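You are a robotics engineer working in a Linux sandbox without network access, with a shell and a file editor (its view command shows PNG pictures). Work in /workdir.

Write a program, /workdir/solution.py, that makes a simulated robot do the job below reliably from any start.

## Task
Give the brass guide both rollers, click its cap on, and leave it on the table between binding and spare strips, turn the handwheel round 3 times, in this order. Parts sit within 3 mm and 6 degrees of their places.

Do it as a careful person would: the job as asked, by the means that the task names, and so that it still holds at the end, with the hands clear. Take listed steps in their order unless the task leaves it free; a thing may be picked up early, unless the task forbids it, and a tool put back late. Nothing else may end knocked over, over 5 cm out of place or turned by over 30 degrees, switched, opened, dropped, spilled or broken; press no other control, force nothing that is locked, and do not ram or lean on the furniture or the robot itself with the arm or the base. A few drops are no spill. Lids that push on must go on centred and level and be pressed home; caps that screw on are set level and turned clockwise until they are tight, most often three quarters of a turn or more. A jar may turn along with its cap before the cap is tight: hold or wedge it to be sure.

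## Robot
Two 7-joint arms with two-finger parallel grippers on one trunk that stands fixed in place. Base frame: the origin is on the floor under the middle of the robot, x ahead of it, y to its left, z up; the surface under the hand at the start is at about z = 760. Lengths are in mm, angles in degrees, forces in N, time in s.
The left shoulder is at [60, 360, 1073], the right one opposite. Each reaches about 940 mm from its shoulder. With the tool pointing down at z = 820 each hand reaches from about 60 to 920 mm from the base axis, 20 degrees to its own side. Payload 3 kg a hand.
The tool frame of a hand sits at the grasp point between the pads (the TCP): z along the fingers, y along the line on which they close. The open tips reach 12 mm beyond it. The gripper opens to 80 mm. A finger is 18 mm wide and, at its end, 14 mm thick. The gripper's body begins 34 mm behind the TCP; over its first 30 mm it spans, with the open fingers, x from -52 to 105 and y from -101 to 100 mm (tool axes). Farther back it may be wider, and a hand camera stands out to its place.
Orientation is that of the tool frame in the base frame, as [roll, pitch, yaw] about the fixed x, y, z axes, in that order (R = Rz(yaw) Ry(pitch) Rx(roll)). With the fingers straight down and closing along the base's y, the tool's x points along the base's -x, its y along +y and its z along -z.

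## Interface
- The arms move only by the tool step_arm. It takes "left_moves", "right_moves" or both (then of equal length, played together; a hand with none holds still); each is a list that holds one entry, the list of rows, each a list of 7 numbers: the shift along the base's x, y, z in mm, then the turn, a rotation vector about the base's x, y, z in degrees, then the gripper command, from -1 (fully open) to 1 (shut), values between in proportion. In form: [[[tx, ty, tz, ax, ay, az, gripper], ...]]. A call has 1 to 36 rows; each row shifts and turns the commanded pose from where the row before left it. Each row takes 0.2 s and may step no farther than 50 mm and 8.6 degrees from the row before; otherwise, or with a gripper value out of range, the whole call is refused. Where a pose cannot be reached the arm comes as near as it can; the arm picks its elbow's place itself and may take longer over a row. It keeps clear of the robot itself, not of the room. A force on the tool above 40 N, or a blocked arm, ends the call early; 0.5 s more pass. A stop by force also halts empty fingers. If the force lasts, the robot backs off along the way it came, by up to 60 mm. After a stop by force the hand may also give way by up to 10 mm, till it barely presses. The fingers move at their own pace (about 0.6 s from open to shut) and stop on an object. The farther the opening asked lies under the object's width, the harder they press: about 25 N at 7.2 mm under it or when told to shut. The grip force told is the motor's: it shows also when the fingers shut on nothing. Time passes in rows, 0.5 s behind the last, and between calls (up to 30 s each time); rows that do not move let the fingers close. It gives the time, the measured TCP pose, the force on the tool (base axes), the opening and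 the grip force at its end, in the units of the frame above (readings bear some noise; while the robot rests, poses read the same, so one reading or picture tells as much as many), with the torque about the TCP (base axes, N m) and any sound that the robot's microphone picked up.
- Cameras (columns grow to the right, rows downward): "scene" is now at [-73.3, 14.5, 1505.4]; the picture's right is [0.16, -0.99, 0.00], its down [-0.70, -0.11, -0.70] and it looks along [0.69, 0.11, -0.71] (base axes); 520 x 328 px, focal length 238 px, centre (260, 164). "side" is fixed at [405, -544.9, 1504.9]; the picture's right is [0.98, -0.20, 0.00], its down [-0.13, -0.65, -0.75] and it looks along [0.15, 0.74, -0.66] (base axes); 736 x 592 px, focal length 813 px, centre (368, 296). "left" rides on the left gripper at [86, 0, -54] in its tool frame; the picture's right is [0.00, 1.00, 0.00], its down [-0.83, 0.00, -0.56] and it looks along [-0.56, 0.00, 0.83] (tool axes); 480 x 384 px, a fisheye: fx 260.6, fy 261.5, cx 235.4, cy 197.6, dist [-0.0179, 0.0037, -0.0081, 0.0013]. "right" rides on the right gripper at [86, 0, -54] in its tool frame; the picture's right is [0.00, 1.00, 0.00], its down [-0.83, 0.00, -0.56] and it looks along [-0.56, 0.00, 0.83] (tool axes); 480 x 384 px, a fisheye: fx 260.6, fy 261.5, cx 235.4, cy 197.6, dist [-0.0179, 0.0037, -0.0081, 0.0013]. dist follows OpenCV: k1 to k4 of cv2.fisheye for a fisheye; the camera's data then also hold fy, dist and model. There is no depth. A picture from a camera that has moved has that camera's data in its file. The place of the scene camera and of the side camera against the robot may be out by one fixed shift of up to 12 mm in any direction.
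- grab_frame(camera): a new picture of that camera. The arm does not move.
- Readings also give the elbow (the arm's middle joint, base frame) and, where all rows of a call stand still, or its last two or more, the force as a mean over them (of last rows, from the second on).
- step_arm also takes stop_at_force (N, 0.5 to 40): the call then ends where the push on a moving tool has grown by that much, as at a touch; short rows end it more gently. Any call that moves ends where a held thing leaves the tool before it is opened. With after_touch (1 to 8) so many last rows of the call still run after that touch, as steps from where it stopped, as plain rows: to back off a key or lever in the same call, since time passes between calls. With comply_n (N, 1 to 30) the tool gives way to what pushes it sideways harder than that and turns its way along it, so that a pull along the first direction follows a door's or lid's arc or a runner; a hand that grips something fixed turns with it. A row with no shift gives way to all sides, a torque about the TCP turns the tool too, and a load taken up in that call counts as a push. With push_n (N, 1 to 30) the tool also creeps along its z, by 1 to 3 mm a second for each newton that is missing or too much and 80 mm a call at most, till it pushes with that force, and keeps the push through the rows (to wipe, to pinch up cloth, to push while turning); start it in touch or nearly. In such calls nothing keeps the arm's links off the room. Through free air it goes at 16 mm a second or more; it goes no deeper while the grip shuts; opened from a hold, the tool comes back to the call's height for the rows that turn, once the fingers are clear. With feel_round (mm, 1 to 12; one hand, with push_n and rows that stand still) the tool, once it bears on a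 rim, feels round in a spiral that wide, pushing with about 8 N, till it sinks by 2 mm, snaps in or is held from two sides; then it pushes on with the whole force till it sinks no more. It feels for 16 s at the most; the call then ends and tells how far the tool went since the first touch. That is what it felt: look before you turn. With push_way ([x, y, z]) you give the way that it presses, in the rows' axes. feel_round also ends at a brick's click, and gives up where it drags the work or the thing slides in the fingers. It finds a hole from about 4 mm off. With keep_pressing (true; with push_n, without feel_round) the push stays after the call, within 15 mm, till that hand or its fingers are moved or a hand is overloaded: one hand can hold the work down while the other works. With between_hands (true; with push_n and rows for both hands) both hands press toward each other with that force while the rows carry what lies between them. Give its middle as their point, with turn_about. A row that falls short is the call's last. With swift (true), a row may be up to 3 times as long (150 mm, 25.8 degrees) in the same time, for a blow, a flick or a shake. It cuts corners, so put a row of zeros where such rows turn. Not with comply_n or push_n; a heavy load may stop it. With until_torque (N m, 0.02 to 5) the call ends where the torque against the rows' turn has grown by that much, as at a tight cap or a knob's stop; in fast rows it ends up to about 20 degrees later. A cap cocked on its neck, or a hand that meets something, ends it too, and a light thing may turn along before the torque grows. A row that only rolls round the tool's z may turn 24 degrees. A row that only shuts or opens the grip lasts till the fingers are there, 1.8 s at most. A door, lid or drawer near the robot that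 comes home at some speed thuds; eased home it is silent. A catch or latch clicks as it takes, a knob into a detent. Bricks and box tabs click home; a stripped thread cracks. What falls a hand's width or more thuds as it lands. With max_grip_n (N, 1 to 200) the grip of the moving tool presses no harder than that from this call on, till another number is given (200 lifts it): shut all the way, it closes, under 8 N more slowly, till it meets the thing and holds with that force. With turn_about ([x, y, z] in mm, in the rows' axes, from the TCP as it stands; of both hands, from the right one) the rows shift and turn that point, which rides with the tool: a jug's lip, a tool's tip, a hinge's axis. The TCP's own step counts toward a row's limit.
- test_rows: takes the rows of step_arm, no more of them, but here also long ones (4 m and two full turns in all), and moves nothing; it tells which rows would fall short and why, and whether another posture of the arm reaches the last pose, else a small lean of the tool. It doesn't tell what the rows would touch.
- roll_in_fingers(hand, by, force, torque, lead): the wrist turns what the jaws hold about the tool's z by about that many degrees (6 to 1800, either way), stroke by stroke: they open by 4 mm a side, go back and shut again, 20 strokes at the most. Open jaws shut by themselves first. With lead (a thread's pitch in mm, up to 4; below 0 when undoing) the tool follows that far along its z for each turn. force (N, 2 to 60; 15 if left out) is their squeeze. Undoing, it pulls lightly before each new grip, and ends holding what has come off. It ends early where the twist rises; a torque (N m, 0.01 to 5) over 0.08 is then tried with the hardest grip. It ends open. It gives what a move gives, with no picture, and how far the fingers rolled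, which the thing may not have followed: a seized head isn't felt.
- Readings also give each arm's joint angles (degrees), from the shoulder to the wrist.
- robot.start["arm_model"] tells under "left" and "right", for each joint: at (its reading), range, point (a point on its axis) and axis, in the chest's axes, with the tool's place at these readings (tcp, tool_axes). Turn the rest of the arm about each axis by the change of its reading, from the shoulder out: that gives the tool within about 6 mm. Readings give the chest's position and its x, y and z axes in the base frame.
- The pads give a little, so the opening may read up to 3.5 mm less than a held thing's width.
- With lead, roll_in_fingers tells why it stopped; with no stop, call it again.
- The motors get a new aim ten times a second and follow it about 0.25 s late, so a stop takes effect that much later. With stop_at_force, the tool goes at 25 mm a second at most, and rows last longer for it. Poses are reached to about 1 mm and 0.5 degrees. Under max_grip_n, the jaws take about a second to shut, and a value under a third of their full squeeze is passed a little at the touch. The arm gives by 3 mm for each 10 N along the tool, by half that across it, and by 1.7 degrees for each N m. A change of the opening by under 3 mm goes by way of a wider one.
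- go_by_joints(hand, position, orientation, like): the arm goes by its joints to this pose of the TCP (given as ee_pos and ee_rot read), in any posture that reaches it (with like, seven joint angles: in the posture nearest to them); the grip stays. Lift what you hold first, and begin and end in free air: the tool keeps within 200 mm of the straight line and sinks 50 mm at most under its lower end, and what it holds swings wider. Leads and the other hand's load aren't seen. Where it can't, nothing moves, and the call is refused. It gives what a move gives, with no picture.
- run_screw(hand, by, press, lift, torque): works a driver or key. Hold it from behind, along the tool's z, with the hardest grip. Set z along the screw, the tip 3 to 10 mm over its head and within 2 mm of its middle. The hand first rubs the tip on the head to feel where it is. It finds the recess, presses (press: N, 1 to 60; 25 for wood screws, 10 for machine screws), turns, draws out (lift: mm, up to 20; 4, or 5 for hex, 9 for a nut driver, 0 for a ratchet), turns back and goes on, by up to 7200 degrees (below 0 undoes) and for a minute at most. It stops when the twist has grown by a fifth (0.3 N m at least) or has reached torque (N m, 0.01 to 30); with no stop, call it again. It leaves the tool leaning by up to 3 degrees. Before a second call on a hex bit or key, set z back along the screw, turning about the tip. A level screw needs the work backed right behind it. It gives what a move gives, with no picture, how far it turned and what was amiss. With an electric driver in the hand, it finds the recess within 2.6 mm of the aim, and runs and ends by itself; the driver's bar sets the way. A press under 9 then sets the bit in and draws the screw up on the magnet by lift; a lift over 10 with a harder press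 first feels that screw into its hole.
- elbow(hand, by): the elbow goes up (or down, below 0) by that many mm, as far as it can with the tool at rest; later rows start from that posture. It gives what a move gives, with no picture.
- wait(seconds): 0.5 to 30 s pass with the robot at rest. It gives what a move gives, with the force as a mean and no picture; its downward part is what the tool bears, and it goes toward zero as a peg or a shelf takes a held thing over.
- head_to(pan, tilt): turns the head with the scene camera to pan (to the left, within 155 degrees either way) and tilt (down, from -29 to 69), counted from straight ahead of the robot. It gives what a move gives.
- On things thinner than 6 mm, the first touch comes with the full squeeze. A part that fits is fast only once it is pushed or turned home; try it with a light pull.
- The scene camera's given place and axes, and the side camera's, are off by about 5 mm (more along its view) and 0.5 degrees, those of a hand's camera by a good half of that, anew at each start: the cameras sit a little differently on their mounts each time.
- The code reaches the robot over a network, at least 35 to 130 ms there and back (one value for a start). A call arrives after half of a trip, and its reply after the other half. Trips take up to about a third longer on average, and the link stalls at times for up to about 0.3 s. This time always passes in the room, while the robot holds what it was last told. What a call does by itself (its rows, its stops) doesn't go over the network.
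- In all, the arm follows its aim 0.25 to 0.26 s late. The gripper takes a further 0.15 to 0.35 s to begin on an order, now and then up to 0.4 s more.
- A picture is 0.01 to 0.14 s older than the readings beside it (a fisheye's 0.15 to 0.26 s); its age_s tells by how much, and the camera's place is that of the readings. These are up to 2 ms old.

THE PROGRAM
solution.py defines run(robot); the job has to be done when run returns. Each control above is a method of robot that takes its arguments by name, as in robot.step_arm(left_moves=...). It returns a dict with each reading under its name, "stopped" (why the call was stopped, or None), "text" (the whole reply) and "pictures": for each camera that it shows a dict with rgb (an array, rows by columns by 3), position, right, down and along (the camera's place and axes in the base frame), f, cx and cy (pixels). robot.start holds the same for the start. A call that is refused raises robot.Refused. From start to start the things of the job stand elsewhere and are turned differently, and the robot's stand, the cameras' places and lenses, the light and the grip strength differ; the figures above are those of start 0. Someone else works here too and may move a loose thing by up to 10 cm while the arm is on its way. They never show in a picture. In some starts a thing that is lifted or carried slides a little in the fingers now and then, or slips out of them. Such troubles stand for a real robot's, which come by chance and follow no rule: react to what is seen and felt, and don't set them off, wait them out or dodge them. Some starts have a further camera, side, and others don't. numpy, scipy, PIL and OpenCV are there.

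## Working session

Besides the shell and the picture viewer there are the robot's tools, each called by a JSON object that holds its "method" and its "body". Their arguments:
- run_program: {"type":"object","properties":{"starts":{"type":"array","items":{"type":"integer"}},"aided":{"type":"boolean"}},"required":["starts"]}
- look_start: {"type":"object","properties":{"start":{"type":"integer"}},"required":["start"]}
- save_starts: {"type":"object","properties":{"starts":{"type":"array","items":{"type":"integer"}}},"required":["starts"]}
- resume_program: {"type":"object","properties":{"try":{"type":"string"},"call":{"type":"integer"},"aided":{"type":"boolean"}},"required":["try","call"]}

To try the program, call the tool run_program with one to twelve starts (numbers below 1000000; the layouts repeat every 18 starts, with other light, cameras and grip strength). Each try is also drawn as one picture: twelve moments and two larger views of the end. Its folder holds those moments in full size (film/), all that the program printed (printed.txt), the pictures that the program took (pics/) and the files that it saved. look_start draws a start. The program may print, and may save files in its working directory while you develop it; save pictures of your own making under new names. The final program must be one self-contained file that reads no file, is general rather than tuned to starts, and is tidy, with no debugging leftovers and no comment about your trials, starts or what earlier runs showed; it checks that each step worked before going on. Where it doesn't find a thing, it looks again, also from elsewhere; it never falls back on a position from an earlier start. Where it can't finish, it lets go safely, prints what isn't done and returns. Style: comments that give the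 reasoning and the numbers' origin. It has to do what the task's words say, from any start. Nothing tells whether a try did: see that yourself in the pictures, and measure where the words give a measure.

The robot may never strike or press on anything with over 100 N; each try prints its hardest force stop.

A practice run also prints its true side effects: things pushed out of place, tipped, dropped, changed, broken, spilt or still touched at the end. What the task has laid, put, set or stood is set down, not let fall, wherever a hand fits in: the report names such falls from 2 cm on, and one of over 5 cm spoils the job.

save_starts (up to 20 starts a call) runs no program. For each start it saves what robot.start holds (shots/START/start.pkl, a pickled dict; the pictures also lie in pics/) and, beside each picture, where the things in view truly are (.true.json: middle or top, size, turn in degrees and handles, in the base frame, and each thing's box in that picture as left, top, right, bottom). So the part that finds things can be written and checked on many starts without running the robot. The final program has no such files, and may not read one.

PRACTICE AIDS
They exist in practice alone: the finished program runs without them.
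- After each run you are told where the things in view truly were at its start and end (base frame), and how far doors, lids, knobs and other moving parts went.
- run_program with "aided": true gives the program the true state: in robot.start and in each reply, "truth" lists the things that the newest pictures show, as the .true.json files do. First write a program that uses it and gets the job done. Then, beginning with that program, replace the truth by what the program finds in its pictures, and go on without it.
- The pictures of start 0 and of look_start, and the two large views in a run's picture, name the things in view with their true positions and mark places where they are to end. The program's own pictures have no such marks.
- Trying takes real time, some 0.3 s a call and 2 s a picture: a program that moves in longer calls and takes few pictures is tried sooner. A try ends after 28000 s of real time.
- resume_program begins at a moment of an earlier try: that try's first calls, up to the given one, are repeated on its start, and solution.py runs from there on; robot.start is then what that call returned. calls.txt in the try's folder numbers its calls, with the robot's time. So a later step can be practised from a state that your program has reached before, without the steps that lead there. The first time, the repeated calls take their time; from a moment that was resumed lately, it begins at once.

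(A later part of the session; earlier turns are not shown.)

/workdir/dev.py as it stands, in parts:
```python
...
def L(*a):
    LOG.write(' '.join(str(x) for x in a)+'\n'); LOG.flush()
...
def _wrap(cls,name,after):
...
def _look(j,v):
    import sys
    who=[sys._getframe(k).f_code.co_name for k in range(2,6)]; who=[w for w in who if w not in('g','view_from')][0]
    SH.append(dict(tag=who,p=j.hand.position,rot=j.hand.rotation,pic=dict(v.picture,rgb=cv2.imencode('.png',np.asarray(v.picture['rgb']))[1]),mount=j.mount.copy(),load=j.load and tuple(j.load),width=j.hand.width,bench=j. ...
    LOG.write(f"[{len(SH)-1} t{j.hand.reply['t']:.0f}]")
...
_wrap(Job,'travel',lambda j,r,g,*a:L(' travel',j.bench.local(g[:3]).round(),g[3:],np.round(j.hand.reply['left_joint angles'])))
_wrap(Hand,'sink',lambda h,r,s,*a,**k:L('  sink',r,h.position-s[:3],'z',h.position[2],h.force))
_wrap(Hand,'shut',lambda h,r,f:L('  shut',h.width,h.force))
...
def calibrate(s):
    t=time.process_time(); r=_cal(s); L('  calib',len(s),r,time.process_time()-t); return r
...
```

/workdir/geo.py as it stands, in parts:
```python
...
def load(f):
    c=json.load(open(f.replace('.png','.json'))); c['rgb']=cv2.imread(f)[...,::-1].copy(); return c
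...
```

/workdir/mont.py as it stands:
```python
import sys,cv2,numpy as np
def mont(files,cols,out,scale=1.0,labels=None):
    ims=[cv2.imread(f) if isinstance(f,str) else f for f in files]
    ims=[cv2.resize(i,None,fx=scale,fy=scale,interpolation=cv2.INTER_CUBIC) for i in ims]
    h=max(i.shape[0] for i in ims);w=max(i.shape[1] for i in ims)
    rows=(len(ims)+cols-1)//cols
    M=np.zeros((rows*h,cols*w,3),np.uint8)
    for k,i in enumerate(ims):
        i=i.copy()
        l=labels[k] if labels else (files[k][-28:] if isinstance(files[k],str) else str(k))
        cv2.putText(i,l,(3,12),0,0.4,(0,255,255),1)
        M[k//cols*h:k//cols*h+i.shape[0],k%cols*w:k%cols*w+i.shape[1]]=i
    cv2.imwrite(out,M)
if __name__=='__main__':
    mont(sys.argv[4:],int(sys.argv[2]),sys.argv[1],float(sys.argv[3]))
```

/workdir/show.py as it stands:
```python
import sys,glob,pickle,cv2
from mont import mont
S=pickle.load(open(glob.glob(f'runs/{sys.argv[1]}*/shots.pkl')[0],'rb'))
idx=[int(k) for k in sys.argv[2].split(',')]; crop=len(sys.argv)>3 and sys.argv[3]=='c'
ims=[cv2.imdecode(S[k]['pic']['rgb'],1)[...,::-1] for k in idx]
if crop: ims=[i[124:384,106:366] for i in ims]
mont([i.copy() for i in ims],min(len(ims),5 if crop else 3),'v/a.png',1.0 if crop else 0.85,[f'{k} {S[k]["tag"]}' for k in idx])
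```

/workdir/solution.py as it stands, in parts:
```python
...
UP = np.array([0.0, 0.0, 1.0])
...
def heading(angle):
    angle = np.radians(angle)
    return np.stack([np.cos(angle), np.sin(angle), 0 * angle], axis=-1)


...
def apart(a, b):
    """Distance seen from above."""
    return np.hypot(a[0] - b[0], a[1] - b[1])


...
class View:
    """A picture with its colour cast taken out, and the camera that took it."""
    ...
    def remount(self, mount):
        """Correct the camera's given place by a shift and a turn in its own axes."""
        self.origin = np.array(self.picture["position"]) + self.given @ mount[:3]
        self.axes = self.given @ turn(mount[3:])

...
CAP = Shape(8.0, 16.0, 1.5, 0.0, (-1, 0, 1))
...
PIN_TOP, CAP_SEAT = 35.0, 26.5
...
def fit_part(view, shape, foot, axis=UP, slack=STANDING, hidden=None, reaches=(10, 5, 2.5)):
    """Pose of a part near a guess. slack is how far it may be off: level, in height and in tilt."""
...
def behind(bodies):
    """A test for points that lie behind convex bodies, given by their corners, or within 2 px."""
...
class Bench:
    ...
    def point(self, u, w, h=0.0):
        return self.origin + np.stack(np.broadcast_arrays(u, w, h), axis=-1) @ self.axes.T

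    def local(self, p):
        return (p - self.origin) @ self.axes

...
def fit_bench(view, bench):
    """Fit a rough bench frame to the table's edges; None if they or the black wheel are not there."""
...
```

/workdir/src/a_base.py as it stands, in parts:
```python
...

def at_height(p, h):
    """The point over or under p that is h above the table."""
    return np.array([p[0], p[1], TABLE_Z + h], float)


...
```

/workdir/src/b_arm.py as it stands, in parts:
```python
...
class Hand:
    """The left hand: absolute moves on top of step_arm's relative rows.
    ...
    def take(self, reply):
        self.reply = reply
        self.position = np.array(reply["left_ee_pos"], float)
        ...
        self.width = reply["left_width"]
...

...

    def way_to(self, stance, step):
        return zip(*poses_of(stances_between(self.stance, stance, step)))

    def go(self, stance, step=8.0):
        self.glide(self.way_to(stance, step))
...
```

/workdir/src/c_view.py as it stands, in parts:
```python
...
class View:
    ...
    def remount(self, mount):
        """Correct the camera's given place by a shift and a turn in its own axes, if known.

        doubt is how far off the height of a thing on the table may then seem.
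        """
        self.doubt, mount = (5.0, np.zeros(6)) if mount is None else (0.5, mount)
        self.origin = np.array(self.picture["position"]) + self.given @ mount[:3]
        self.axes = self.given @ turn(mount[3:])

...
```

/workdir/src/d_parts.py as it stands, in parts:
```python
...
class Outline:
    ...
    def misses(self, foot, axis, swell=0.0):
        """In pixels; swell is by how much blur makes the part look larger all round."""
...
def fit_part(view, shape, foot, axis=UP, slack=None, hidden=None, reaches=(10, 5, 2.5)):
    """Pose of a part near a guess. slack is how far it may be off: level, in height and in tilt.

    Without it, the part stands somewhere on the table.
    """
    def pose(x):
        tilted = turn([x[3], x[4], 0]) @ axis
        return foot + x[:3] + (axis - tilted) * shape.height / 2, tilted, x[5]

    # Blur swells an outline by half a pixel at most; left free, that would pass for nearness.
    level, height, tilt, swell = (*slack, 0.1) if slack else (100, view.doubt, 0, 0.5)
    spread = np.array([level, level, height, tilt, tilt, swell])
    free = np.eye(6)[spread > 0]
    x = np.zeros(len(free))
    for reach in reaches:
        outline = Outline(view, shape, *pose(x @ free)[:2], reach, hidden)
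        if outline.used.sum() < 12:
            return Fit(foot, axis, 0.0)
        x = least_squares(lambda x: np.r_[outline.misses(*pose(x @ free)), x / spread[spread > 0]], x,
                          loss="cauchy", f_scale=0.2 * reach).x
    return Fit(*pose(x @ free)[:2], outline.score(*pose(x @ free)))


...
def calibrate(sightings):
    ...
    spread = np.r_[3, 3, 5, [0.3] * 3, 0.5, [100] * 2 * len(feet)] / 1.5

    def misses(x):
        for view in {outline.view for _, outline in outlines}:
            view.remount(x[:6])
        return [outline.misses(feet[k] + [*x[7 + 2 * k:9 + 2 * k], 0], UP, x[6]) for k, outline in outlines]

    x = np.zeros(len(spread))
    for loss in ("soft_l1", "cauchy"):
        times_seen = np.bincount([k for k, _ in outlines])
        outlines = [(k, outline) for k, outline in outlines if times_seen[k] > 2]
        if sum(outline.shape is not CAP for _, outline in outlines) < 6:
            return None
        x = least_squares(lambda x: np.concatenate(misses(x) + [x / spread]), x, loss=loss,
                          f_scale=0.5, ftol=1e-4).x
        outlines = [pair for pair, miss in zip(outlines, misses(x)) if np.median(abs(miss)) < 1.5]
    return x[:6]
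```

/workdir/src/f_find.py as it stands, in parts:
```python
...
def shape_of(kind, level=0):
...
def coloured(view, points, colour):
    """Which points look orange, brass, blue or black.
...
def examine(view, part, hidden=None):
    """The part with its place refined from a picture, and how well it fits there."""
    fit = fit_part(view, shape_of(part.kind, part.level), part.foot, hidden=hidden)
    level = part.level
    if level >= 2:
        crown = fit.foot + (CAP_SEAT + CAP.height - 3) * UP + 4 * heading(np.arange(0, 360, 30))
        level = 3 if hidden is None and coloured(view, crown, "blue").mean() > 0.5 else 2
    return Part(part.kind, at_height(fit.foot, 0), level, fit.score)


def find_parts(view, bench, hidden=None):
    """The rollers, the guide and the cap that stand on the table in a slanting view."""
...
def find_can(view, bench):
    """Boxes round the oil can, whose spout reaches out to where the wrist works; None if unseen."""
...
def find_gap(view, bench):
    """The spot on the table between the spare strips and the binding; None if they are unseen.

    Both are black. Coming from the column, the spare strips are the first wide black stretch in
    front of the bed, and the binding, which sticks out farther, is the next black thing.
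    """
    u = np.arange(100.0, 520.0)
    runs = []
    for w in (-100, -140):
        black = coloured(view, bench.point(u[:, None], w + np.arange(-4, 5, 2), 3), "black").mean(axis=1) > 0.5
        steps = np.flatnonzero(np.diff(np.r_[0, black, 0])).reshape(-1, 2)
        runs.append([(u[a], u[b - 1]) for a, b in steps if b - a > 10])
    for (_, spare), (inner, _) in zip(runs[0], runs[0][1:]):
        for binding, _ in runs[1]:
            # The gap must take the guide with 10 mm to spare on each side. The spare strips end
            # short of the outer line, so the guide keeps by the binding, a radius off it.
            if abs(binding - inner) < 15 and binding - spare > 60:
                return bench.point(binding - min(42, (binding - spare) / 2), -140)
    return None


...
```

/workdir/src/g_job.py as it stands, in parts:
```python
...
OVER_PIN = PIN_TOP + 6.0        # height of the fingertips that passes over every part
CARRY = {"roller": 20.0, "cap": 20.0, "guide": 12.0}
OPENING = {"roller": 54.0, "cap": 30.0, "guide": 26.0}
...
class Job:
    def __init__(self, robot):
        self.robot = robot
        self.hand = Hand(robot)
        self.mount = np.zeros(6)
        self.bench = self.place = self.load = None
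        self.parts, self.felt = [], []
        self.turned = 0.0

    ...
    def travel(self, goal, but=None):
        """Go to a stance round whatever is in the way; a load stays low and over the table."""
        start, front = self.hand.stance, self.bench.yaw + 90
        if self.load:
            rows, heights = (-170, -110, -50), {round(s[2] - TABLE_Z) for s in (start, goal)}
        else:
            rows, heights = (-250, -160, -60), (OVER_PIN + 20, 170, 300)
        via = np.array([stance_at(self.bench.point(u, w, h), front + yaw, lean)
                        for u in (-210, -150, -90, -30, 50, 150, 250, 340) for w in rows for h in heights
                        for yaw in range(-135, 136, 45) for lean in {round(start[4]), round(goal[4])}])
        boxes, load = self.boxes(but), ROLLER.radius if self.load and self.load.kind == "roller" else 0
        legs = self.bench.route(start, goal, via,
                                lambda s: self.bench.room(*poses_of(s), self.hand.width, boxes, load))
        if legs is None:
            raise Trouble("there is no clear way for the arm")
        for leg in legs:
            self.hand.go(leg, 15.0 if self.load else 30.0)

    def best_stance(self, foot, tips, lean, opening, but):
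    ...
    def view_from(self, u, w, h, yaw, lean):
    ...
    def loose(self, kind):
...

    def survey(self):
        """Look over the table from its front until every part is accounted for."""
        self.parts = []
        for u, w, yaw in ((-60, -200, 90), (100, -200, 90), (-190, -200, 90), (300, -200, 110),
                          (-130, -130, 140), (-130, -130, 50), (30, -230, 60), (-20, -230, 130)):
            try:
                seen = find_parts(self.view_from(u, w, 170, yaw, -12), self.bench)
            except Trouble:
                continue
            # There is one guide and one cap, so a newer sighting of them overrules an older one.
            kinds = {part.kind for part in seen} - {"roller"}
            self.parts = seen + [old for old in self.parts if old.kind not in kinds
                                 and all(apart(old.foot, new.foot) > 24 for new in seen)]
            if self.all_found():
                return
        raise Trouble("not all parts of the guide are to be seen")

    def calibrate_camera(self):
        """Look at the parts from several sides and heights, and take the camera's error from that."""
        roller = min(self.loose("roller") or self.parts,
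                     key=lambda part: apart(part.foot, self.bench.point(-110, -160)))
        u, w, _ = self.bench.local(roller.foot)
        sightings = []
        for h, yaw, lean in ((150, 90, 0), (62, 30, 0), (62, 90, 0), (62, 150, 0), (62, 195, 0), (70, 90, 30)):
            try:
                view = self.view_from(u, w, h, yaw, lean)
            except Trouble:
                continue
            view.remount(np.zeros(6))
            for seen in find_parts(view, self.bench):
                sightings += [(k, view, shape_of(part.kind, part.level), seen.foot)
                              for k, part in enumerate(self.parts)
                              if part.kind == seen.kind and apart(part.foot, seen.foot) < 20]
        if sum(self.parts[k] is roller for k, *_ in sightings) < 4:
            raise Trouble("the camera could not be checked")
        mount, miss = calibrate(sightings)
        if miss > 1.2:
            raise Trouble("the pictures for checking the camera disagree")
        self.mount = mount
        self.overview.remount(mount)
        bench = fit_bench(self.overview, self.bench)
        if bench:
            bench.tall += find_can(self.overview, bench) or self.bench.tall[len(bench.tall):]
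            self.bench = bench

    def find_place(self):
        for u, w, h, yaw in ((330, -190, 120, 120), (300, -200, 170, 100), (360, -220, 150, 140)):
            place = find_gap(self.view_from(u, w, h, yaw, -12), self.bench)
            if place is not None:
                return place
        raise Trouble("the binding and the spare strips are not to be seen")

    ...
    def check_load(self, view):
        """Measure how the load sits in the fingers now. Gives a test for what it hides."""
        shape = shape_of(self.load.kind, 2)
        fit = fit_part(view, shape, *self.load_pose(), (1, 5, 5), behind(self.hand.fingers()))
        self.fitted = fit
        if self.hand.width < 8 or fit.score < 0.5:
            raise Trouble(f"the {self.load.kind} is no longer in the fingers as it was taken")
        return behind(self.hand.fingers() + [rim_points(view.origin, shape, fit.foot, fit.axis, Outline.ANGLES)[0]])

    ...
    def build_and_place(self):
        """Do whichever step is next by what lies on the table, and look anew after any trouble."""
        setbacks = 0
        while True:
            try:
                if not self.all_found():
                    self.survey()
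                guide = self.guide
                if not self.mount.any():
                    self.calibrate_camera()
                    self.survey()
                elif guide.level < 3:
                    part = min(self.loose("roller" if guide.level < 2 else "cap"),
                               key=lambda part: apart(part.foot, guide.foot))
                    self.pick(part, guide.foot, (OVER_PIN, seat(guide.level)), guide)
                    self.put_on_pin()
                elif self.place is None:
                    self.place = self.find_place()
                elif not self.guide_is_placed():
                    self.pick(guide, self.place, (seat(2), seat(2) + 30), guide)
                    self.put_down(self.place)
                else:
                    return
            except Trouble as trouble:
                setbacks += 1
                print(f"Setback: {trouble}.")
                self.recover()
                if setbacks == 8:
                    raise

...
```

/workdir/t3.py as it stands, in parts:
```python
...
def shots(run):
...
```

```bash
cd /workdir && python3 - <<'E'
p='src/a_base.py'; s=open(p).read()
s=s.replace('''def at_height(p, h):''','''def tamed(misses, scale):
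    """Misses for a least-squares fit in which those far beyond scale hardly count (Cauchy)."""
    return np.sign(misses) * scale * np.sqrt(np.log1p((misses / scale) ** 2))


def at_height(p, h):''')
open(p,'w').write(s)
p='src/d_parts.py'; s=open(p).read()
s=s.replace('''        x = least_squares(lambda x: np.r_[outline.misses(*pose(x @ free)), x / spread[spread > 0]], x,
                          loss="cauchy", f_scale=0.2 * reach).x
''','''        x = least_squares(lambda x: np.r_[tamed(outline.misses(*pose(x @ free)), 0.25 * reach),
                                          x / spread[spread > 0]], x, method="lm", ftol=1e-3).x
''')
s=s.replace('''    for loss in ("soft_l1", "cauchy"):''','''    for scale in (2.0, 0.7):''')
s=s.replace('''        x = least_squares(lambda x: np.concatenate(misses(x) + [x / spread]), x, loss=loss,
                          f_scale=0.5, ftol=1e-4).x
''','''        x = least_squares(lambda x: np.r_[tamed(np.concatenate(misses(x)), scale), x / spread], x,
                          method="lm", ftol=1e-4).x
''')
open(p,'w').write(s)
p='src/c_view.py'; s=open(p).read()
s=s.replace("(5.0, np.zeros(6)) if mount is None else (0.5, mount)","(3.0, np.zeros(6)) if mount is None else (0.2, mount)")
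open(p,'w').write(s)
E
python3 t8.py 012_start0 013_start100 013_start101 013_start102 013_start103 013_start104 013_start105 2>&1 | tail -20;  python3 t9.py 013_start104 2
```

```text
012_start0 2 n=24 8.1s 3.1s  [-0.2 -2.4 -0.2] [-3.  -4.  -0.1] 24 mean [ 0.7 -0.6] sd [0.7 0.3] score 0.95 0.77 bench (array([-1.3,  0.2]), np.float64(44.84))
013_start100 2 n=26 4.9s 3.9s  [-1.1  0.3 -1.9] [-0.5  3.2  0. ] 25 mean [ 0.1 -0.8] sd [0.3 0.4] score 0.96 0.83 bench (array([-0.2,  1.2]), np.float64(45.0))
013_start100 9 n=25 7.9s 4.6s  [-1.2  0.3 -2.1] [-0.6  3.  -0.1] 25 mean [-0. -1.] sd [0.4 0.4] score 0.96 0.86 bench (array([-0.7,  1.1]), np.float64(45.0))
013_start101 2 n=24 4.6s 3.7s  [ 1.9 -1.2  5.4] [-1.9  1.7 -3.3] 19 mean [ 0.5 -0.1] sd [0.7 0.5] score 0.96 0.88 bench (array([ 0.4, -0.8]), np.float64(45.21))
013_start101 9 n=18 5.8s 2.7s  [ 2.  -1.5  4.9] [-2.8  0.3 -3.3] 12 mean [ 0.3 -0.3] sd [0.6 0.6] score 0.94 0.76 bench (array([-1.4, -0.5]), np.float64(45.14))
013_start101 15 n=17 4.2s 2.3s  [ 2.3 -1.5  5.3] [-3.5  0.2 -2.9] 12 mean [ 0.7 -0.4] sd [0.6 0.8] score 0.95 0.79 bench (array([-1. ,  0.3]), np.float64(45.1))
013_start102 11 n=20 5.0s 5.1s  [-0.2  1.7 -8.1] [ 0.1 -1.5  2.6] 20 mean [ 0.9 -0.1] sd [0.4 0.6] score 0.95 0.86 bench (array([ 2.1, -0.6]), np.float64(45.26))
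013_start102 33 n=20 5.0s 3.1s  [ 0.3  1.5 -8. ] [-1.1 -2.7  3. ] 20 mean [ 0.9 -0.2] sd [0.3 0.5] score 0.95 0.79 bench (array([0.4, 0.1]), np.float64(45.19))
013_start102 47 n=19 4.8s 3.5s  [ 0.2  1.5 -8.1] [-0.5 -2.4  2.8] 19 mean [ 0.8 -0.2] sd [0.3 0.4] score 0.95 0.87 bench (array([ 0.8, -0.4]), np.float64(45.21))
013_start103 4 n=26 4.6s 4.7s  [ 1.9 -0.9  2.5] [2.2 4.6 2.8] 26 mean [ 0.3 -0.1] sd [0.7 0.5] score 0.96 0.87 bench (array([0.7, 0.7]), np.float64(45.04))
013_start103 11 n=26 4.7s 3.8s  [ 2.1 -1.2  3.1] [1.3 3.2 2.8] 26 mean [-0.  -0.3] sd [0.7 0.3] score 0.96 0.86 bench (array([-0.7,  1.4]), np.float64(44.98))
013_start103 18 n=26 5.1s 4.0s  [ 2.1 -1.1  2.8] [1.8 3.2 3.6] 26 mean [ 0.3 -0.2] sd [0.8 0.4] score 0.96 0.81 bench (array([-0.7,  0.9]), np.float64(44.91))
013_start104 2 n=21 4.5s 4.2s  [ 0.1 -3.   1.4] [-0.2  1.6  1.2] 21 mean [ 0.1 -0.9] sd [0.7 0.9] score 0.96 0.90 bench (array([-1.7,  1.2]), np.float64(45.02))
013_start104 8 n=21 3.9s 2.8s  [ 0.  -2.6  1.7] [0.7 2.1 1.8] 21 mean [ 0.2 -0.8] sd [0.7 0.8] score 0.97 0.90 bench (array([-0.9,  0.9]), np.float64(44.99))
013_start105 2 n=19 4.2s 2.8s  [-0.2 -2.2 -0.3] [-1.5  1.5  0.2] 19 mean [ 0.6 -0.2] sd [0.6 0.6] score 0.94 0.83 bench (array([ 0.5, -0.1]), np.float64(45.03))
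[ 0.1 -3.   1.6 -0.   0.2  0.2]
0 cap [610.   2.] px [246.7 227. ] dist 336 raw [ 5.9 -6.8] cal [ 1.2 -1.3] 1.00 free [ 8.1 -7.6 -5.4]
0 roller [503.  93.] px [238.3 132.4] dist 240 raw [ 2.5 -4.4] cal [ 0.  -0.7] 0.95 free [ 2.  -2.6 -4.4]
0 guide [576. 142.] px [325.1 149.2] dist 264 raw [ 3.8 -2.1] cal [-0.1  0. ] 0.95 free [ 7.8 -1.9 -9.7]
0 roller [443.   9.] px [136.4 150.6] dist 268 raw [ 0.7 -8.5] cal [-0.2 -1.6] 0.90 free [ 0.6 -6.2 -5.4]
1 cap [610.   2.] px [246.3 260.2] dist 302 raw [ 5.2 -5.8] cal [ 0.7 -0.7] 1.00 free [ 6.9 -6.9 -7. ]
1 roller [503.  93.] px [236.3 144.6] dist 219 raw [ 1.7 -3.4] cal [-0.1 -0.4] 0.97 free [ 1.1 -1.5 -3.8]
1 guide [576. 142.] px [331.2 163.9] dist 242 raw [ 3.6 -1.5] cal [0.3 0.3] 0.95 free [ 5.7 -0.1 -8.1]
1 roller [443.   9.] px [125.7 165.4] dist 247 raw [ 0.1 -7.1] cal [-0.4 -1.4] 0.95 free [-0.5 -4.7 -4.6]
2 roller [503.  93.] px [231.1 208. ] dist 143 raw [-1.2 -2.5] cal [-0.2 -0.6] 1.00 free [-0.3 -1.  -0.6]
2 cap [610.   2.] px [390.7 267.2] dist 223 raw [ 4.3 -9.5] cal [ 1.6 -1.4] 1.00 free [  7.6 -13.5  -7.5]
2 roller [443.   9.] px [187.7 303.7] dist 218 raw [-4.6 -9. ] cal [-1.3 -2.8] 0.97 free [-3.1 -6.2 -2.3]
2 guide [576. 142.] px [354.3  92. ] dist 129 raw [ 0.8 -1.6] cal [0.8 0.3] 0.95 free [ 1.7 -0.3 -2.1]
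3 roller [443.   9.] px [ 82.6 226.1] dist 182 raw [ 0.2 -6.6] cal [-0.6 -2.1] 0.98 free [-0.6 -4.4 -1.9]
3 roller [503.  93.] px [237.2 206.3] dist 140 raw [ 1.4 -2.6] cal [ 0.  -0.6] 0.95 free [ 0.5 -1.1 -1. ]
3 guide [576. 142.] px [371.5 226.8] dist 174 raw [ 5.2 -1.4] cal [0.7 0.2] 0.95 free [ 5.4 -0.1 -4.2]
4 roller [443.   9.] px [101.4  69. ] dist 129 raw [ 1.5 -2.2] cal [-0.4 -1.5] 0.97 free [-0.2 -2.  -1.2]
4 roller [503.  93.] px [243.3 211. ] dist 142 raw [ 2.8 -0.3] cal [-0.  -0.6] 0.93 free [ 1.  -0.3 -1.4]
4 guide [576. 142.] px [277.7 296.5] dist 206 raw [3.5 0.9] cal [0.8 0.3] 0.93 free [ 1.9  0.9 -0.8]
5 roller [443.   9.] px [269.2  16.9] dist 115 raw [ 0.5 -0.7] cal [-0.7 -1.7] 1.00 free [-0.7 -1.7  0. ]
5 cap [610.   2.] px [ 29.2 183.6] dist 187 raw [10.4 -0.7] cal [ 0.3 -1.3] 0.90 free [13.6 -2.3 -9.4]
5 roller [503.  93.] px [242.3 217.8] dist 146 raw [1.6 1.5] cal [-0.1 -0.5] 0.95 free [ 0.2  0.  -0.9]
6 cap [610.   2.] px [245.9 227.2] dist 333 raw [ 5.5 -6.5] cal [ 0.8 -1. ] 1.00 free [ 7.9 -6.6 -5.3]
6 roller [503.  93.] px [237.8 131.8] dist 238 raw [ 1.9 -4.1] cal [-0.4 -0.5] 0.95 free [ 1.5 -2.4 -4.3]
6 guide [576. 142.] px [325.2 148.9] dist 263 raw [ 3.4 -2. ] cal [-0.4  0.1] 0.95 free [ 7.3 -1.6 -9.5]
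6 roller [443.   9.] px [135.  149.9] dist 266 raw [ 0.3 -8.3] cal [-0.6 -1.5] 0.90 free [ 0.2 -5.9 -5.2]
```

```bash
cd /workdir && grep -B9 -A12 "!! check_load" runs/013_start100/log.txt | cut -c1-190 | head -40; echo; grep -B12 -A8 "!! sight\|!! put_on" runs/013_start104/log.txt | cut -c1-190 | head -30; grep -B14 -A3 "^.*survey guide3" runs/013_start104/log.txt | cut -c1-250; for n in 100 103 104 105; do grep -E "wheel|shut 7" runs/013_start$n/log.txt | cut -c1-120 | head -8; done
```

```text
[36 t186]  sight guide3[546.81 109.51]s0.86 moved [ 1.7  -1.77]
 travel [ 330. -190.  120.] [164.92 -12.  ] [  0.  36.  -3. 100.   9.  33. -24.]
[37 t190]place [817.7  366.52 760.  ] [ 355. -140.    0.]
 travel [ -18. -149.   65.] [194.92 -12.  ] [ 44.  23. -16. 133.  -9.  15.  53.]
[38 t197]  sight guide3[546.4  109.48]s0.86 moved [-0.4  -0.03]
[39 t198]  sight guide3[546.62 109.85]s0.86 moved [0.22 0.37]
  sink True [-0.52 -0.75  6.19] z 800.0 [0.  0.2 1.1]
  shut 15.4 [-0.02 -0.04  0.02]
[40 t206]  load guide off [-1.59 -0.73  5.88] tilt [-1.58  8.51  0.32] s0.68 w 15.4 F [-0.02 -0.04  0.02]
[41 t208]  !! check_load the guide is no longer in the fingers as it was taken
  sink True [0.28 0.27 4.3 ] z 801.7 [0.2 0.4 0.1]
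 travel [ -60. -200.  170.] [134.92 -12.  ] [ 27.  -1.   3. 147.   8.  22. -22.]
[42 t218]survey guide3[547.27 109.05]s0.86
 travel [ -18. -149.   65.] [194.92 -12.  ] [ 42.  24. -14. 133. -11.  16.  55.]
[43 t224]  sight guide3[547.5  109.03]s0.86 moved [ 0.23 -0.02]
[44 t226]  sight guide3[547.15 109.16]s0.86 moved [-0.35  0.13]
  sink True [ 0.05 -0.56  6.19] z 800.0 [-0.2  0.1  0.8]
  shut 15.5 [-0.18  0.49  0.  ]
[45 t233]  load guide off [-1.03 -1.2   4.56] tilt [ 1.66  7.03 -0.32] s0.79 w 15.5 F [-0.18  0.49  0.  ]
[46 t235]  load guide off [-0.31 -0.48  4.81] tilt [-0.52  8.93  0.14] s0.53 w 15.5 F [-0.09 -0.05 -0.96]
 travel [ 355. -140.   54.] [134.92 -12.  ] [-16.  54.  19.  80. -10.  40. -44.]
[47 t246]  load guide off [-1.4  -0.05 -0.8 ] tilt [-1.1  -2.79  0.22] s0.85 w 15.5 F [ 0.21  0.11 -0.67]

[29 t153]  sight cap0[610.07   1.66]s0.81 moved [ 0.37 -0.03]
  sink True [-0.67 -0.66  5.35] z 774.7 [-0.8  0.  -0.3]
  shut 14.5 [-0.07 -0.06  0.08]
[30 t163]  load cap off [ 0.23 -0.42 -0.46] tilt [ 0.1   3.86 -0.06] s1.00 w 14.5 F [-0.07 -0.06  0.08]
[31 t165]  load cap off [-2.6  -0.96  1.56] tilt [ 0.83  0.35 -0.3 ] s1.00 w 14.5 F [0.2  0.1  0.11]
 travel [  24. -151.   62.] [210.2 -20. ] [ 72.  35. -42. 131.  18.  14.  50.]
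[32 t168]  load cap off [-2.   -1.22  1.21] tilt [-0.37  0.05  0.13] s1.00 w 14.5 F [-0.23  0.21 -0.35]
  sight guide2[575.58 140.98]s0.83 moved [0.07 0.33]
[33 t170]  load cap off [-2.05 -0.98  1.09] tilt [-1.26  0.61  0.45] s1.00 w 14.5 F [ 0.19  0.14 -0.15]
  sight guide2[575.76 141.34]s0.81 moved [0.18 0.36]
  sink True [-0.07  0.4   3.  ] z 804.5 [-0.5  0.   0.7]
  follow stopped in row 2 (left hand): it sank and bears again, or is held from two sides; the commanded pose is now th ['the left tool went since the first touch: [-0.4, 0.2, -2.0]', 'heard: snap'] [575.2 142.1 801.7] [-1.53  1.32 10.52] 14.5
[34 t180]  sight guide2[575.75 141.03]s0.83 moved [-0.01 -0.31]
 travel [ -60. -200.  170.] [135.2 -12. ] [ 71.  -1. -41. 147.   6.  22. -20.]
[35 t187]survey guide3[575.77 141.82]s0.83
 travel [ 330. -190.  120.] [165.2 -12. ] [ 30.  43. -38.  98.  44.  41. -44.]
[36 t192]place [817.22 368.87 760.  ] [ 356. -140.    0.]
 travel [  25. -151.   65.] [120.2 -12. ] [ 47.  27. -22. 128.  45.  23. -72.]
wheel (array([661.6 ,  16.63, 962.  ]), np.float64(-0.5)) 0.0
  shut 75.6 [-3.99  2.4   0.49]
  shut 74.7 [-3.98  2.48  0.66]
  shut 75.0 [-4.19  2.79  1.13]
wheel (array([661.19,  16.86, 962.  ]), np.float64(13.0)) 378.8838329574106
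  shut 75.0 [-3.71  3.07  0.85]
  shut 75.6 [-4.66  3.51  1.01]
  shut 74.9 [-4.39  2.97  2.87]
wheel (array([660.89,  16.76, 962.  ]), np.float64(-0.5)) 0.0
  shut 75.3 [-1.47  2.52  0.5 ]
  shut 74.7 [-4.07  2.48  1.11]
  shut 75.6 [-1.51  2.34  0.02]
wheel (array([660.99,  16.61, 962.  ]), np.float64(12.0)) 379.4342944143881
  shut 75.2 [-0.08  0.06  0.06]
  shut 75.4 [ 0.19 -0.31 -0.17]
  shut 75.2 [-1.93  2.39  0.08]
wheel (array([661.17,  17.08, 962.  ]), np.float64(-0.5)) 0.0
  shut 75.1 [-4.6   2.77  0.62]
  shut 74.8 [-4.74  3.06  0.29]
  shut 74.8 [-1.77  2.16  0.05]
wheel (array([661.25,  17.17, 962.  ]), np.float64(12.0)) 378.97880524728515
  shut 74.7 [-1.56  2.31  0.45]
  shut 75.1 [-0.55  0.5   0.11]
  shut 75.0 [-1.29  2.31  0.03]
wheel (array([696.55,  52.71, 962.  ]), np.float64(-0.5)) 0.0
  shut 75.3 [-0.17 -0.25 -0.01]
  shut 75.3 [-1.63  2.02  0.36]
  shut 74.8 [-1.81  2.4   0.01]
wheel (array([696.71,  52.95, 962.  ]), np.float64(12.0)) 378.12459535695785
  shut 74.6 [-4.4   2.53  0.18]
  shut 74.3 [-0.72  1.03  0.28]
  shut 75.0 [-0.17  0.27  0.08]
```

```bash
cd /workdir && python3 show.py 013_start100 39,40,41,46,47 c && cp v/a.png v/b.png && python3 show.py 013_start104 29,30,33,34,35 c && python3 -c "
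import cv2,numpy as np
a,b=cv2.imread('v/b.png'),cv2.imread('v/a.png'); cv2.imwrite('v/a.png',np.vstack([a,b]))"; for n in 100 103 104 105; do grep travel runs/013_start$n/log.txt | sed 's/.*\] \[/[/' | tr -d '[]' | awk '{printf "%s/%s ", $3, $5} END {print ""}'; done
```

```text
17./9. 18./-4. 22./-18. 11./-8. 0./0. -8./6. 10./-10. 13./8. 14./-4. 19./-16. 8./-7. -2./2. -10./8. 6./-8. 7./8. 8./-8. 0./0. 3./-2. 1./-1. 3./-4. 2./-2. -3./9. -16./-9. 3./8. -14./-11. 19./-10. 36./-65. 40./-63. 30./-82. 34./-63. 35./-62. 27./-80. 27./-60. 27./-58. 20./-77. 23./-58. 23./-57. 19./4. 
18./8. 20./-5. 24./-20. 13./-11. 2./-2. -6./5. 13./-10. 15./8. 17./-5. 22./-18. 11./-9. 0./0. -8./7. 11./-9. 12./8. 15./-4. 19./-16. 7./-5. -4./3. -12./10. 8./-7. 8./7. 11./-3. 15./-12. 5./-3. -6./5. -14./11. 3./-5. 3./8. 6./-2. 12./-10. 1./0. -10./8. -18./15. -1./-3. -2./8. 7./20. -11./31. 6./26. -10./30. -1./23. -8./28. -20./27. -8./27. -8./22. 9./-51. 9./-51. 3./-70. 5./-50. 6./-50. -1./-69. 0./-47. 0./-48. -6./-67. -4./-45. -4./-47. -7./-2. 
16./8. 15./-4. 20./-17. 9./-7. -2./2. -10./8. !!/there -0./8. -1./0. 5./-5. -5./3. -16./14. -24./20. !!/there -18./7. -19./16. -12./11. -8./7. -9./8. -26./13. -42./18. -41./6. -38./44. -22./45. -27./43. -20./-36. -21./-39. -28./-57. -27./-33. -30./-35. -37./-52. -36./-26. -38./-31. -47./-45. -37./-26. -41./-29. -45./-11. 
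15./10. 18./-6. 22./-19. 11./-9. 0./-0. -8./6. 11./-10. 12./10. 6./-6. 5./-5. 9./-8. 6./-6. 9./-9. 7./-7. 2./4. 9./4. 13./1. 11./-0. 27./-61. 27./-60. 19./-80. 22./-59. 23./-58. 15./-78. 17./-56. 17./-56. 10./-75. 11./-53. 11./-54. 7./1. 
```

View /workdir/v/a.png

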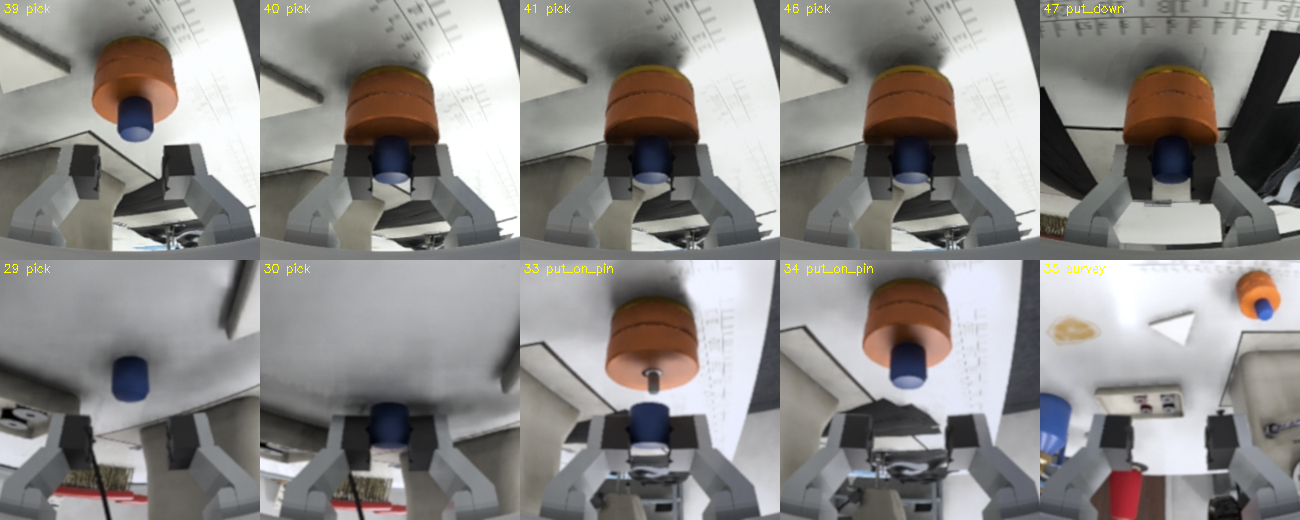

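```bash
cd /workdir && python3 - <<'E'
p='src/f_find.py'; s=open(p).read()
s=s.replace('''        crown = fit.foot + (CAP_SEAT + CAP.height - 3) * UP + 4 * heading(np.arange(0, 360, 30))
        level = 3 if hidden is None and coloured(view, crown, "blue").mean() > 0.5 else 2
''','''        # Glare can pale the cap's top, so its side is looked at.
        ring = 4 * heading(np.arange(0, 360, 30))
        side = fit.foot + ring + (CAP_SEAT + np.array([3, 6, 9]))[:, None, None] * UP
        level = 3 if hidden is None and coloured(view, side, "blue").mean() > 0.4 else 2
''')
s=s.replace("return bench.point(binding - min(42, (binding - spare) / 2), -140)","return bench.point(binding - min(38, (binding - spare) / 2), -135)")
open(p,'w').write(s)

p='src/b_arm.py'; s=open(p).read()
s=s.replace('''    def way_to(self''','''    def raise_elbow(self):
        """The elbow drifts sideways from move to move, but arm_shape counts on its being up."""
        try:
            self.take(self.robot.elbow(hand="left", by=150))
        except self.robot.Refused:
            pass

    def way_to(self''')
open(p,'w').write(s)

p='src/g_job.py'; s=open(p).read()
a=s.index('    def calibrate_camera'); b=s.index('    def find_place')
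s=s[:a]+'''    def calibrate_camera(self):
        """Look at the parts from several sides and heights, and take the camera's error from that."""
        self.calibrations += 1
        roller = min(self.loose("roller") or self.parts,
                     key=lambda part: apart(part.foot, self.bench.point(-110, -160)))
        u, w, _ = self.bench.local(roller.foot)
        for h, yaw, lean in ((62, 30, 0), (62, 90, 0), (62, 150, 0), (62, 195, 0), (70, 90, 30), (150, 90, 0)):
            try:
                self.parts_in(self.view_from(u, w, h, yaw, lean))
            except Trouble:
                continue
        self.mount = calibrate(self.sightings)
        self.overview.remount(self.mount)
        bench = fit_bench(self.overview, self.bench)
        if bench:
            bench.tall += find_can(self.overview, bench) or self.bench.tall[len(bench.tall):]
            self.bench = bench

'''+s[b:]
s=s.replace('''        self.mount = np.zeros(6)
        self.bench = self.place = self.load = None
        self.parts, self.felt = [], []
''','''        self.mount = self.bench = self.overview = self.place = self.load = None
        self.parts, self.felt, self.sightings = [], [], []
        self.calibrations = 0
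''')
s=s.replace('''    def survey(self):''','''    def parts_in(self, view):
        seen = find_parts(view, self.bench)
        if self.mount is None:
            self.sightings += [(view, shape_of(part.kind, part.level), part.foot) for part in seen]
        return seen

    def survey(self):''')
s=s.replace("seen = find_parts(self.view_from(u, w, 170, yaw, -12), self.bench)","seen = self.parts_in(self.view_from(u, w, 170, yaw, -12))")
s=s.replace("if not self.mount.any():","if self.mount is None and self.calibrations < 2:")
s=s.replace('''        for leg in legs:
            self.hand.go(leg, 15.0 if self.load else 30.0)
''','''        self.hand.raise_elbow()
        for leg in legs:
            self.hand.go(leg, 15.0 if self.load else 30.0)
''')
s=s.replace('''        if self.hand.width < 8 or fit.score < 0.5:''','''        if self.hand.width < 8 or (fit.score < 0.5 and self.load.kind != "guide"):''')
s=s.replace('"guide": 12.0}','"guide": 15.0}')
open(p,'w').write(s)
p='dev.py'; s=open(p).read()
s=s.replace("mount=j.mount.copy()","mount=j.mount")
s=s.replace("_wrap(Hand,'sink'","""def _el(h):
    a=(np.round(h.reply['left_joint angles']),h.reply['left_elbow'],h.position,h.reply['t']); _re(h)
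    L('  elbow',a[0],np.round(h.reply['left_joint angles']),np.array(h.reply['left_elbow'])-a[1],h.position-a[2],round(h.reply['t']-a[3],1),h.reply['stopped'],h.reply['text'][:0])
_re=Hand.raise_elbow; Hand.raise_elbow=_el
_wrap(Hand,'sink'""")
open(p,'w').write(s)
E
cat src/*.py dev.py > solution.py; cat > t10.py <<'E'
from t3 import *
import sys
np.set_printoptions(precision=1,suppress=True,linewidth=220)
for run in sys.argv[1:]:
    S=shots(run)
    for k,s in enumerate(S):
        if not s['load']: continue
        kind,foot,axis,_=s['load'][:4]; v=View(s['pic'],s['mount']); R=s['rot']; p=s['p']
        fing=[p+np.array([(x,side*(s['width']/2+y),z) for x in (-9,9) for y,z in ((0,12),(14,12),(0,-34),(24,-34))])@R.T for side in (-1,1)]
        f=fit_part(v,shape_of(kind,2),p+R@foot,R@axis,(1,5,5),behind(fing))
        print(run[-3:],k,kind,(f.foot-p)@R-foot,np.degrees(np.cross(axis,f.axis@R)),'%.2f'%f.score)
E
python3 t10.py 013_start100 013_start104 013_start105 | grep -v roller
```

```text
100 32 cap [-0.9 -0.1 -0. ] [-2.8 -2.3 -0. ] 0.84
100 33 cap [-0.8 -1.1  0.4] [6.7 2.  0. ] 0.96
100 34 cap [-0.7 -0.   0.1] [-3.3 -0.  -0. ] 0.92
100 35 cap [-0.8 -0.9  0.4] [4.5 1.  0. ] 0.92
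100 40 guide [-0.4 -1.  -0.1] [ 0.4 -0.8 -0.1] 0.81
100 41 guide [-0.3 -0.7  0.2] [ 0.6 -1.4 -0.1] 0.89
100 45 guide [-0.4 -0.9 -0.6] [-1.8 -2.1  0.4] 0.89
100 46 guide [-0.2 -1.   0.4] [-0.5 -0.5  0.1] 0.79
100 47 guide [-1.1 -0.1 -0.8] [-0.9 -1.7  0.2] 0.85
104 30 cap [ 0.1 -0.4 -0.4] [ 0.1  3.5 -0.1] 1.00
104 31 cap [-0.2 -1.1 -0.1] [ 1.4  3.4 -0.5] 1.00
104 32 cap [ 0.2 -0.6 -0.2] [ 1.2  1.6 -0.4] 0.75
104 33 cap [-0.3 -0.9 -0.1] [-0.8  2.9  0.3] 0.93
104 39 guide [0.4 0.3 0.5] [-0.8  3.9  0.2] 0.78
104 40 guide [0.8 0.  1.2] [ 1.1  3.2 -0.3] 0.75
104 41 guide [ 0.8 -0.3  1.4] [ 0.9  2.9 -0.2] 0.71
105 25 cap [-0.5  0.8 -0.1] [-6.4  2.2  0. ] 0.91
105 26 cap [-0.7  0.2  0.3] [-0.2  2.4 -0. ] 0.92
105 27 cap [-0.4  0.6  0.4] [-0.4  2.1 -0. ] 0.87
105 28 cap [-0.6  0.4  0.3] [-0.4  1.1 -0. ] 1.00
105 34 guide [-0.4  0.2 -0.7] [-1.3 -2.3  0.3] 0.81
105 35 guide [ 0.2 -0.1  0.2] [-0.1  0.2  0. ] 0.79
105 36 guide [0.2 0.2 0.4] [-0.4  0.8  0.1] 0.75
```

{"method": "run_program", "body": {"starts": [106,107]}}

```text
start 106: the program ran to its end; ended at 455 s after 254 calls; force stops 0; side effects: none; picture: runs/014_start106/film.png
truly, at the start (base frame, mm): table between binding and spare strips top [891.0, 368.0, 760.0], turned -135.0 degrees; brass guide middle [600.0, 115.0, 777.0], turned 110.0 degrees; guide roller middle [556.0, 64.0, 765.0], turned -122.0 degrees; guide roller middle [500.0, 15.0, 765.0], turned -140.0 degrees; guide cap middle [666.0, -17.0, 768.0], turned -141.0 degrees; handwheel middle [734.0, 20.0, 962.0], turned to 0.0 degrees (shut 0.0, open 360.0); speed dial middle [745.0, 88.0, 1037.0], turned to 0.0 degrees (shut -90.0, open 90.0); counter reset button middle [775.0, 110.0, 1025.0], slid to -0.0 (shut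 0.0, open 3.0); red thread cone middle [796.0, -251.0, 890.0], turned -135.0 degrees; stitch length dial middle [748.0, 121.0, 928.0], turned to -15.0 degrees (shut -105.0, open 105.0); oil can middle [587.0, -219.0, 853.0], turned -35.0 degrees; needle lamp switch middle [871.0, 165.0, 1015.0], turned to -40.0 degrees (shut -40.0, open 40.0); bobbin winder latch middle [788.0, 37.0, 1020.0], turned to -35.0 degrees (shut -35.0, open 10.0); bobbin winder spindle middle [807.0, 63.0, 1014.0], turned to 0.0 degrees (shut 0.0, open 360.0); reverse lever middle [744.0, 122.0, 868.0], turned to -0.0 degrees (shut 0.0, open 25.0); upper tension knob middle [952.0, 320.0, 1010.0], turned to 0.0 degrees (shut -150.0, open 150.0)
truly, at the end (base frame, mm): table between binding and spare strips top [891.0, 368.0, 760.0], turned -135.0 degrees; brass guide middle [893.0, 370.0, 777.0], turned 140.0 degrees; guide roller middle [892.0, 370.0, 780.0], turned -85.0 degrees; guide roller middle [892.0, 370.0, 769.0], turned -111.0 degrees; guide cap middle [893.0, 370.0, 795.0], turned -172.0 degrees; handwheel middle [734.0, 20.0, 962.0], turned to 1085.3 degrees (shut 0.0, open 360.0); speed dial middle [745.0, 88.0, 1037.0], turned to 0.0 degrees (shut -90.0, open 90.0); stitch length dial middle [748.0, 121.0, 928.0], turned to -15.0 degrees (shut -105.0, open 105.0); bobbin winder latch middle [788.0, 37.0, 1020.0], turned to -35.0 degrees (shut -35.0, open 10.0); bobbin winder spindle middle [807.0, 63.0, 1014.0], turned to 0.0 degrees (shut 0.0, open 360.0); reverse lever middle [744.0, 122.0, 868.0], turned to -0.0 degrees (shut 0.0, open 25.0); white tailor's chalk middle [635.0, 47.0, 763.0], turned -115.0 degrees; needle lamp switch middle [871.0, 165.0, 1015.0],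 turned to -40.0 degrees (shut -40.0, open 40.0); marker pen middle [466.0, -86.0, 769.0], turned 169.0 degrees; white bobbin middle [720.0, -55.0, 768.0], turned -135.0 degrees; power switch middle [521.0, 94.0, 682.0], turned to 40.0 degrees (shut -40.0, open 40.0)
truly, parts that move: handwheel turns from 0 (shut) to 360 (open) degrees: 0 at the start, 0 to 1085.4 on the way, 1085.3 at the end; speed dial turns from -90 (shut) to 90 (open) degrees: 0 at the start, 0 to 0 on the way, 0 at the end; counter reset button slides from 0 (shut) to 3 (open) mm: -0 at the start, -0 to -0 on the way, -0 at the end; stitch length dial turns from -105 (shut) to 105 (open) degrees: -15 at the start, -15 to -15 on the way, -15 at the end; needle lamp switch turns from -40 (shut) to 40 (open) degrees: -40 at the start, -40 to -40 on the way, -40 at the end; bobbin winder latch turns from -35 (shut) to 10 (open) degrees: -35 at the start, -35 to -35 on the way, -35 at the end; bobbin winder spindle turns from 0 (shut) to 360 (open) degrees: 0 at the start, 0 to 0 on the way, 0 at the end; reverse lever turns from 0 (shut) to 25 (open) degrees: -0 at the start, -0 to -0 on the way, -0 at the end
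Done.

start 107: the program ran to its end; ended at 214 s after 140 calls; force stops 1, the hardest at 42 N; side effects: speed dial was changed; speed dial is still touched; picture: runs/014_start107/film.png
truly, at the start (base frame, mm): table between binding and spare strips top [820.0, 439.0, 760.0], turned -135.0 degrees; brass guide middle [607.0, 240.0, 777.0], turned -118.0 degrees; guide roller middle [526.0, 166.0, 765.0], turned -133.0 degrees; guide roller middle [454.0, 116.0, 765.0], turned -136.0 degrees; guide cap middle [488.0, 47.0, 768.0], turned -134.0 degrees; handwheel middle [663.0, 90.0, 962.0], turned to 0.0 degrees (shut 0.0, open 360.0); bobbin winder latch middle [717.0, 107.0, 1020.0], turned to -35.0 degrees (shut -35.0, open 10.0); counter reset button middle [704.0, 181.0, 1025.0], slid to -0.0 (shut 0.0, open 3.0); stitch button middle [723.0, 200.0, 1025.0], slid to -0.0 (shut 0.0, open 3.0); bobbin winder spindle middle [736.0, 134.0, 1014.0], turned to 0.0 degrees (shut 0.0, open 360.0); stitch length dial middle [678.0, 192.0, 928.0], turned to -15.0 degrees (shut -105.0, open 105.0); oil can middle [516.0, -148.0, 853.0], turned -35.0 degrees; marker pen middle [395.0, -16.0, 769.0], turned 169.0 degrees; red thread cone middle [725.0, -180.0, 890.0], turned -135.0 degrees; marker cap middle [387.0, -66.0, 768.0], turned 169.0 degrees; reverse lever middle [673.0, 193.0, 868.0], turned to -0.0 degrees (shut 0.0, open 25.0)
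truly, at the end (base frame, mm): table between binding and spare strips top [820.0, 439.0, 760.0], turned -135.0 degrees; brass guide middle [823.0, 441.0, 777.0], turned -103.0 degrees; guide roller middle [822.0, 440.0, 769.0], turned -100.0 degrees; guide roller middle [823.0, 441.0, 780.0], turned -121.0 degrees; guide cap middle [823.0, 441.0, 795.0], turned -119.0 degrees; handwheel middle [663.0, 90.0, 962.0], turned to 0.0 degrees (shut 0.0, open 360.0); stitch length dial middle [678.0, 192.0, 928.0], turned to -15.0 degrees (shut -105.0, open 105.0); speed dial middle [674.0, 159.0, 1037.0], turned to 62.7 degrees (shut -90.0, open 90.0); bobbin winder spindle middle [736.0, 134.0, 1014.0], turned to 0.0 degrees (shut 0.0, open 360.0); reverse lever middle [673.0, 193.0, 868.0], turned to -0.0 degrees (shut 0.0, open 25.0); bobbin winder latch middle [717.0, 107.0, 1020.0], turned to -35.0 degrees (shut -35.0, open 10.0); needle lamp switch middle [800.0, 236.0, 1015.0], turned to -40.0 degrees (shut -40.0, open 40.0); white tailor's chalk middle [564.0, 118.0, 763.0], turned -115.0 degrees; binding strip middle [789.0, 239.0, 763.0]; binding strip middle [787.0, 256.0, 763.0]; binding strip middle [804.0, 259.0, 763.0]
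truly, parts that move: handwheel turns from 0 (shut) to 360 (open) degrees: 0 at the start, 0 to 0 on the way, 0 at the end; bobbin winder latch turns from -35 (shut) to 10 (open) degrees: -35 at the start, -35 to -35 on the way, -35 at the end; counter reset button slides from 0 (shut) to 3 (open) mm: -0 at the start, -0 to -0 on the way, -0 at the end; stitch button slides from 0 (shut) to 3 (open) mm: -0 at the start, -0 to -0 on the way, -0 at the end; bobbin winder spindle turns from 0 (shut) to 360 (open) degrees: 0 at the start, 0 to 0 on the way, 0 at the end; stitch length dial turns from -105 (shut) to 105 (open) degrees: -15 at the start, -15 to -15 on the way, -15 at the end; reverse lever turns from 0 (shut) to 25 (open) degrees: -0 at the start, -0 to -0 on the way, -0 at the end; needle lamp switch turns from -40 (shut) to 40 (open) degrees: -40 at the start, -40 to -40 on the way, -40 at the end
Not done: stopped in row 14 (left hand): the force on the tool passed its limit at 42 N (the readings are from after the stop); the commanded pose is now the measured one.
```

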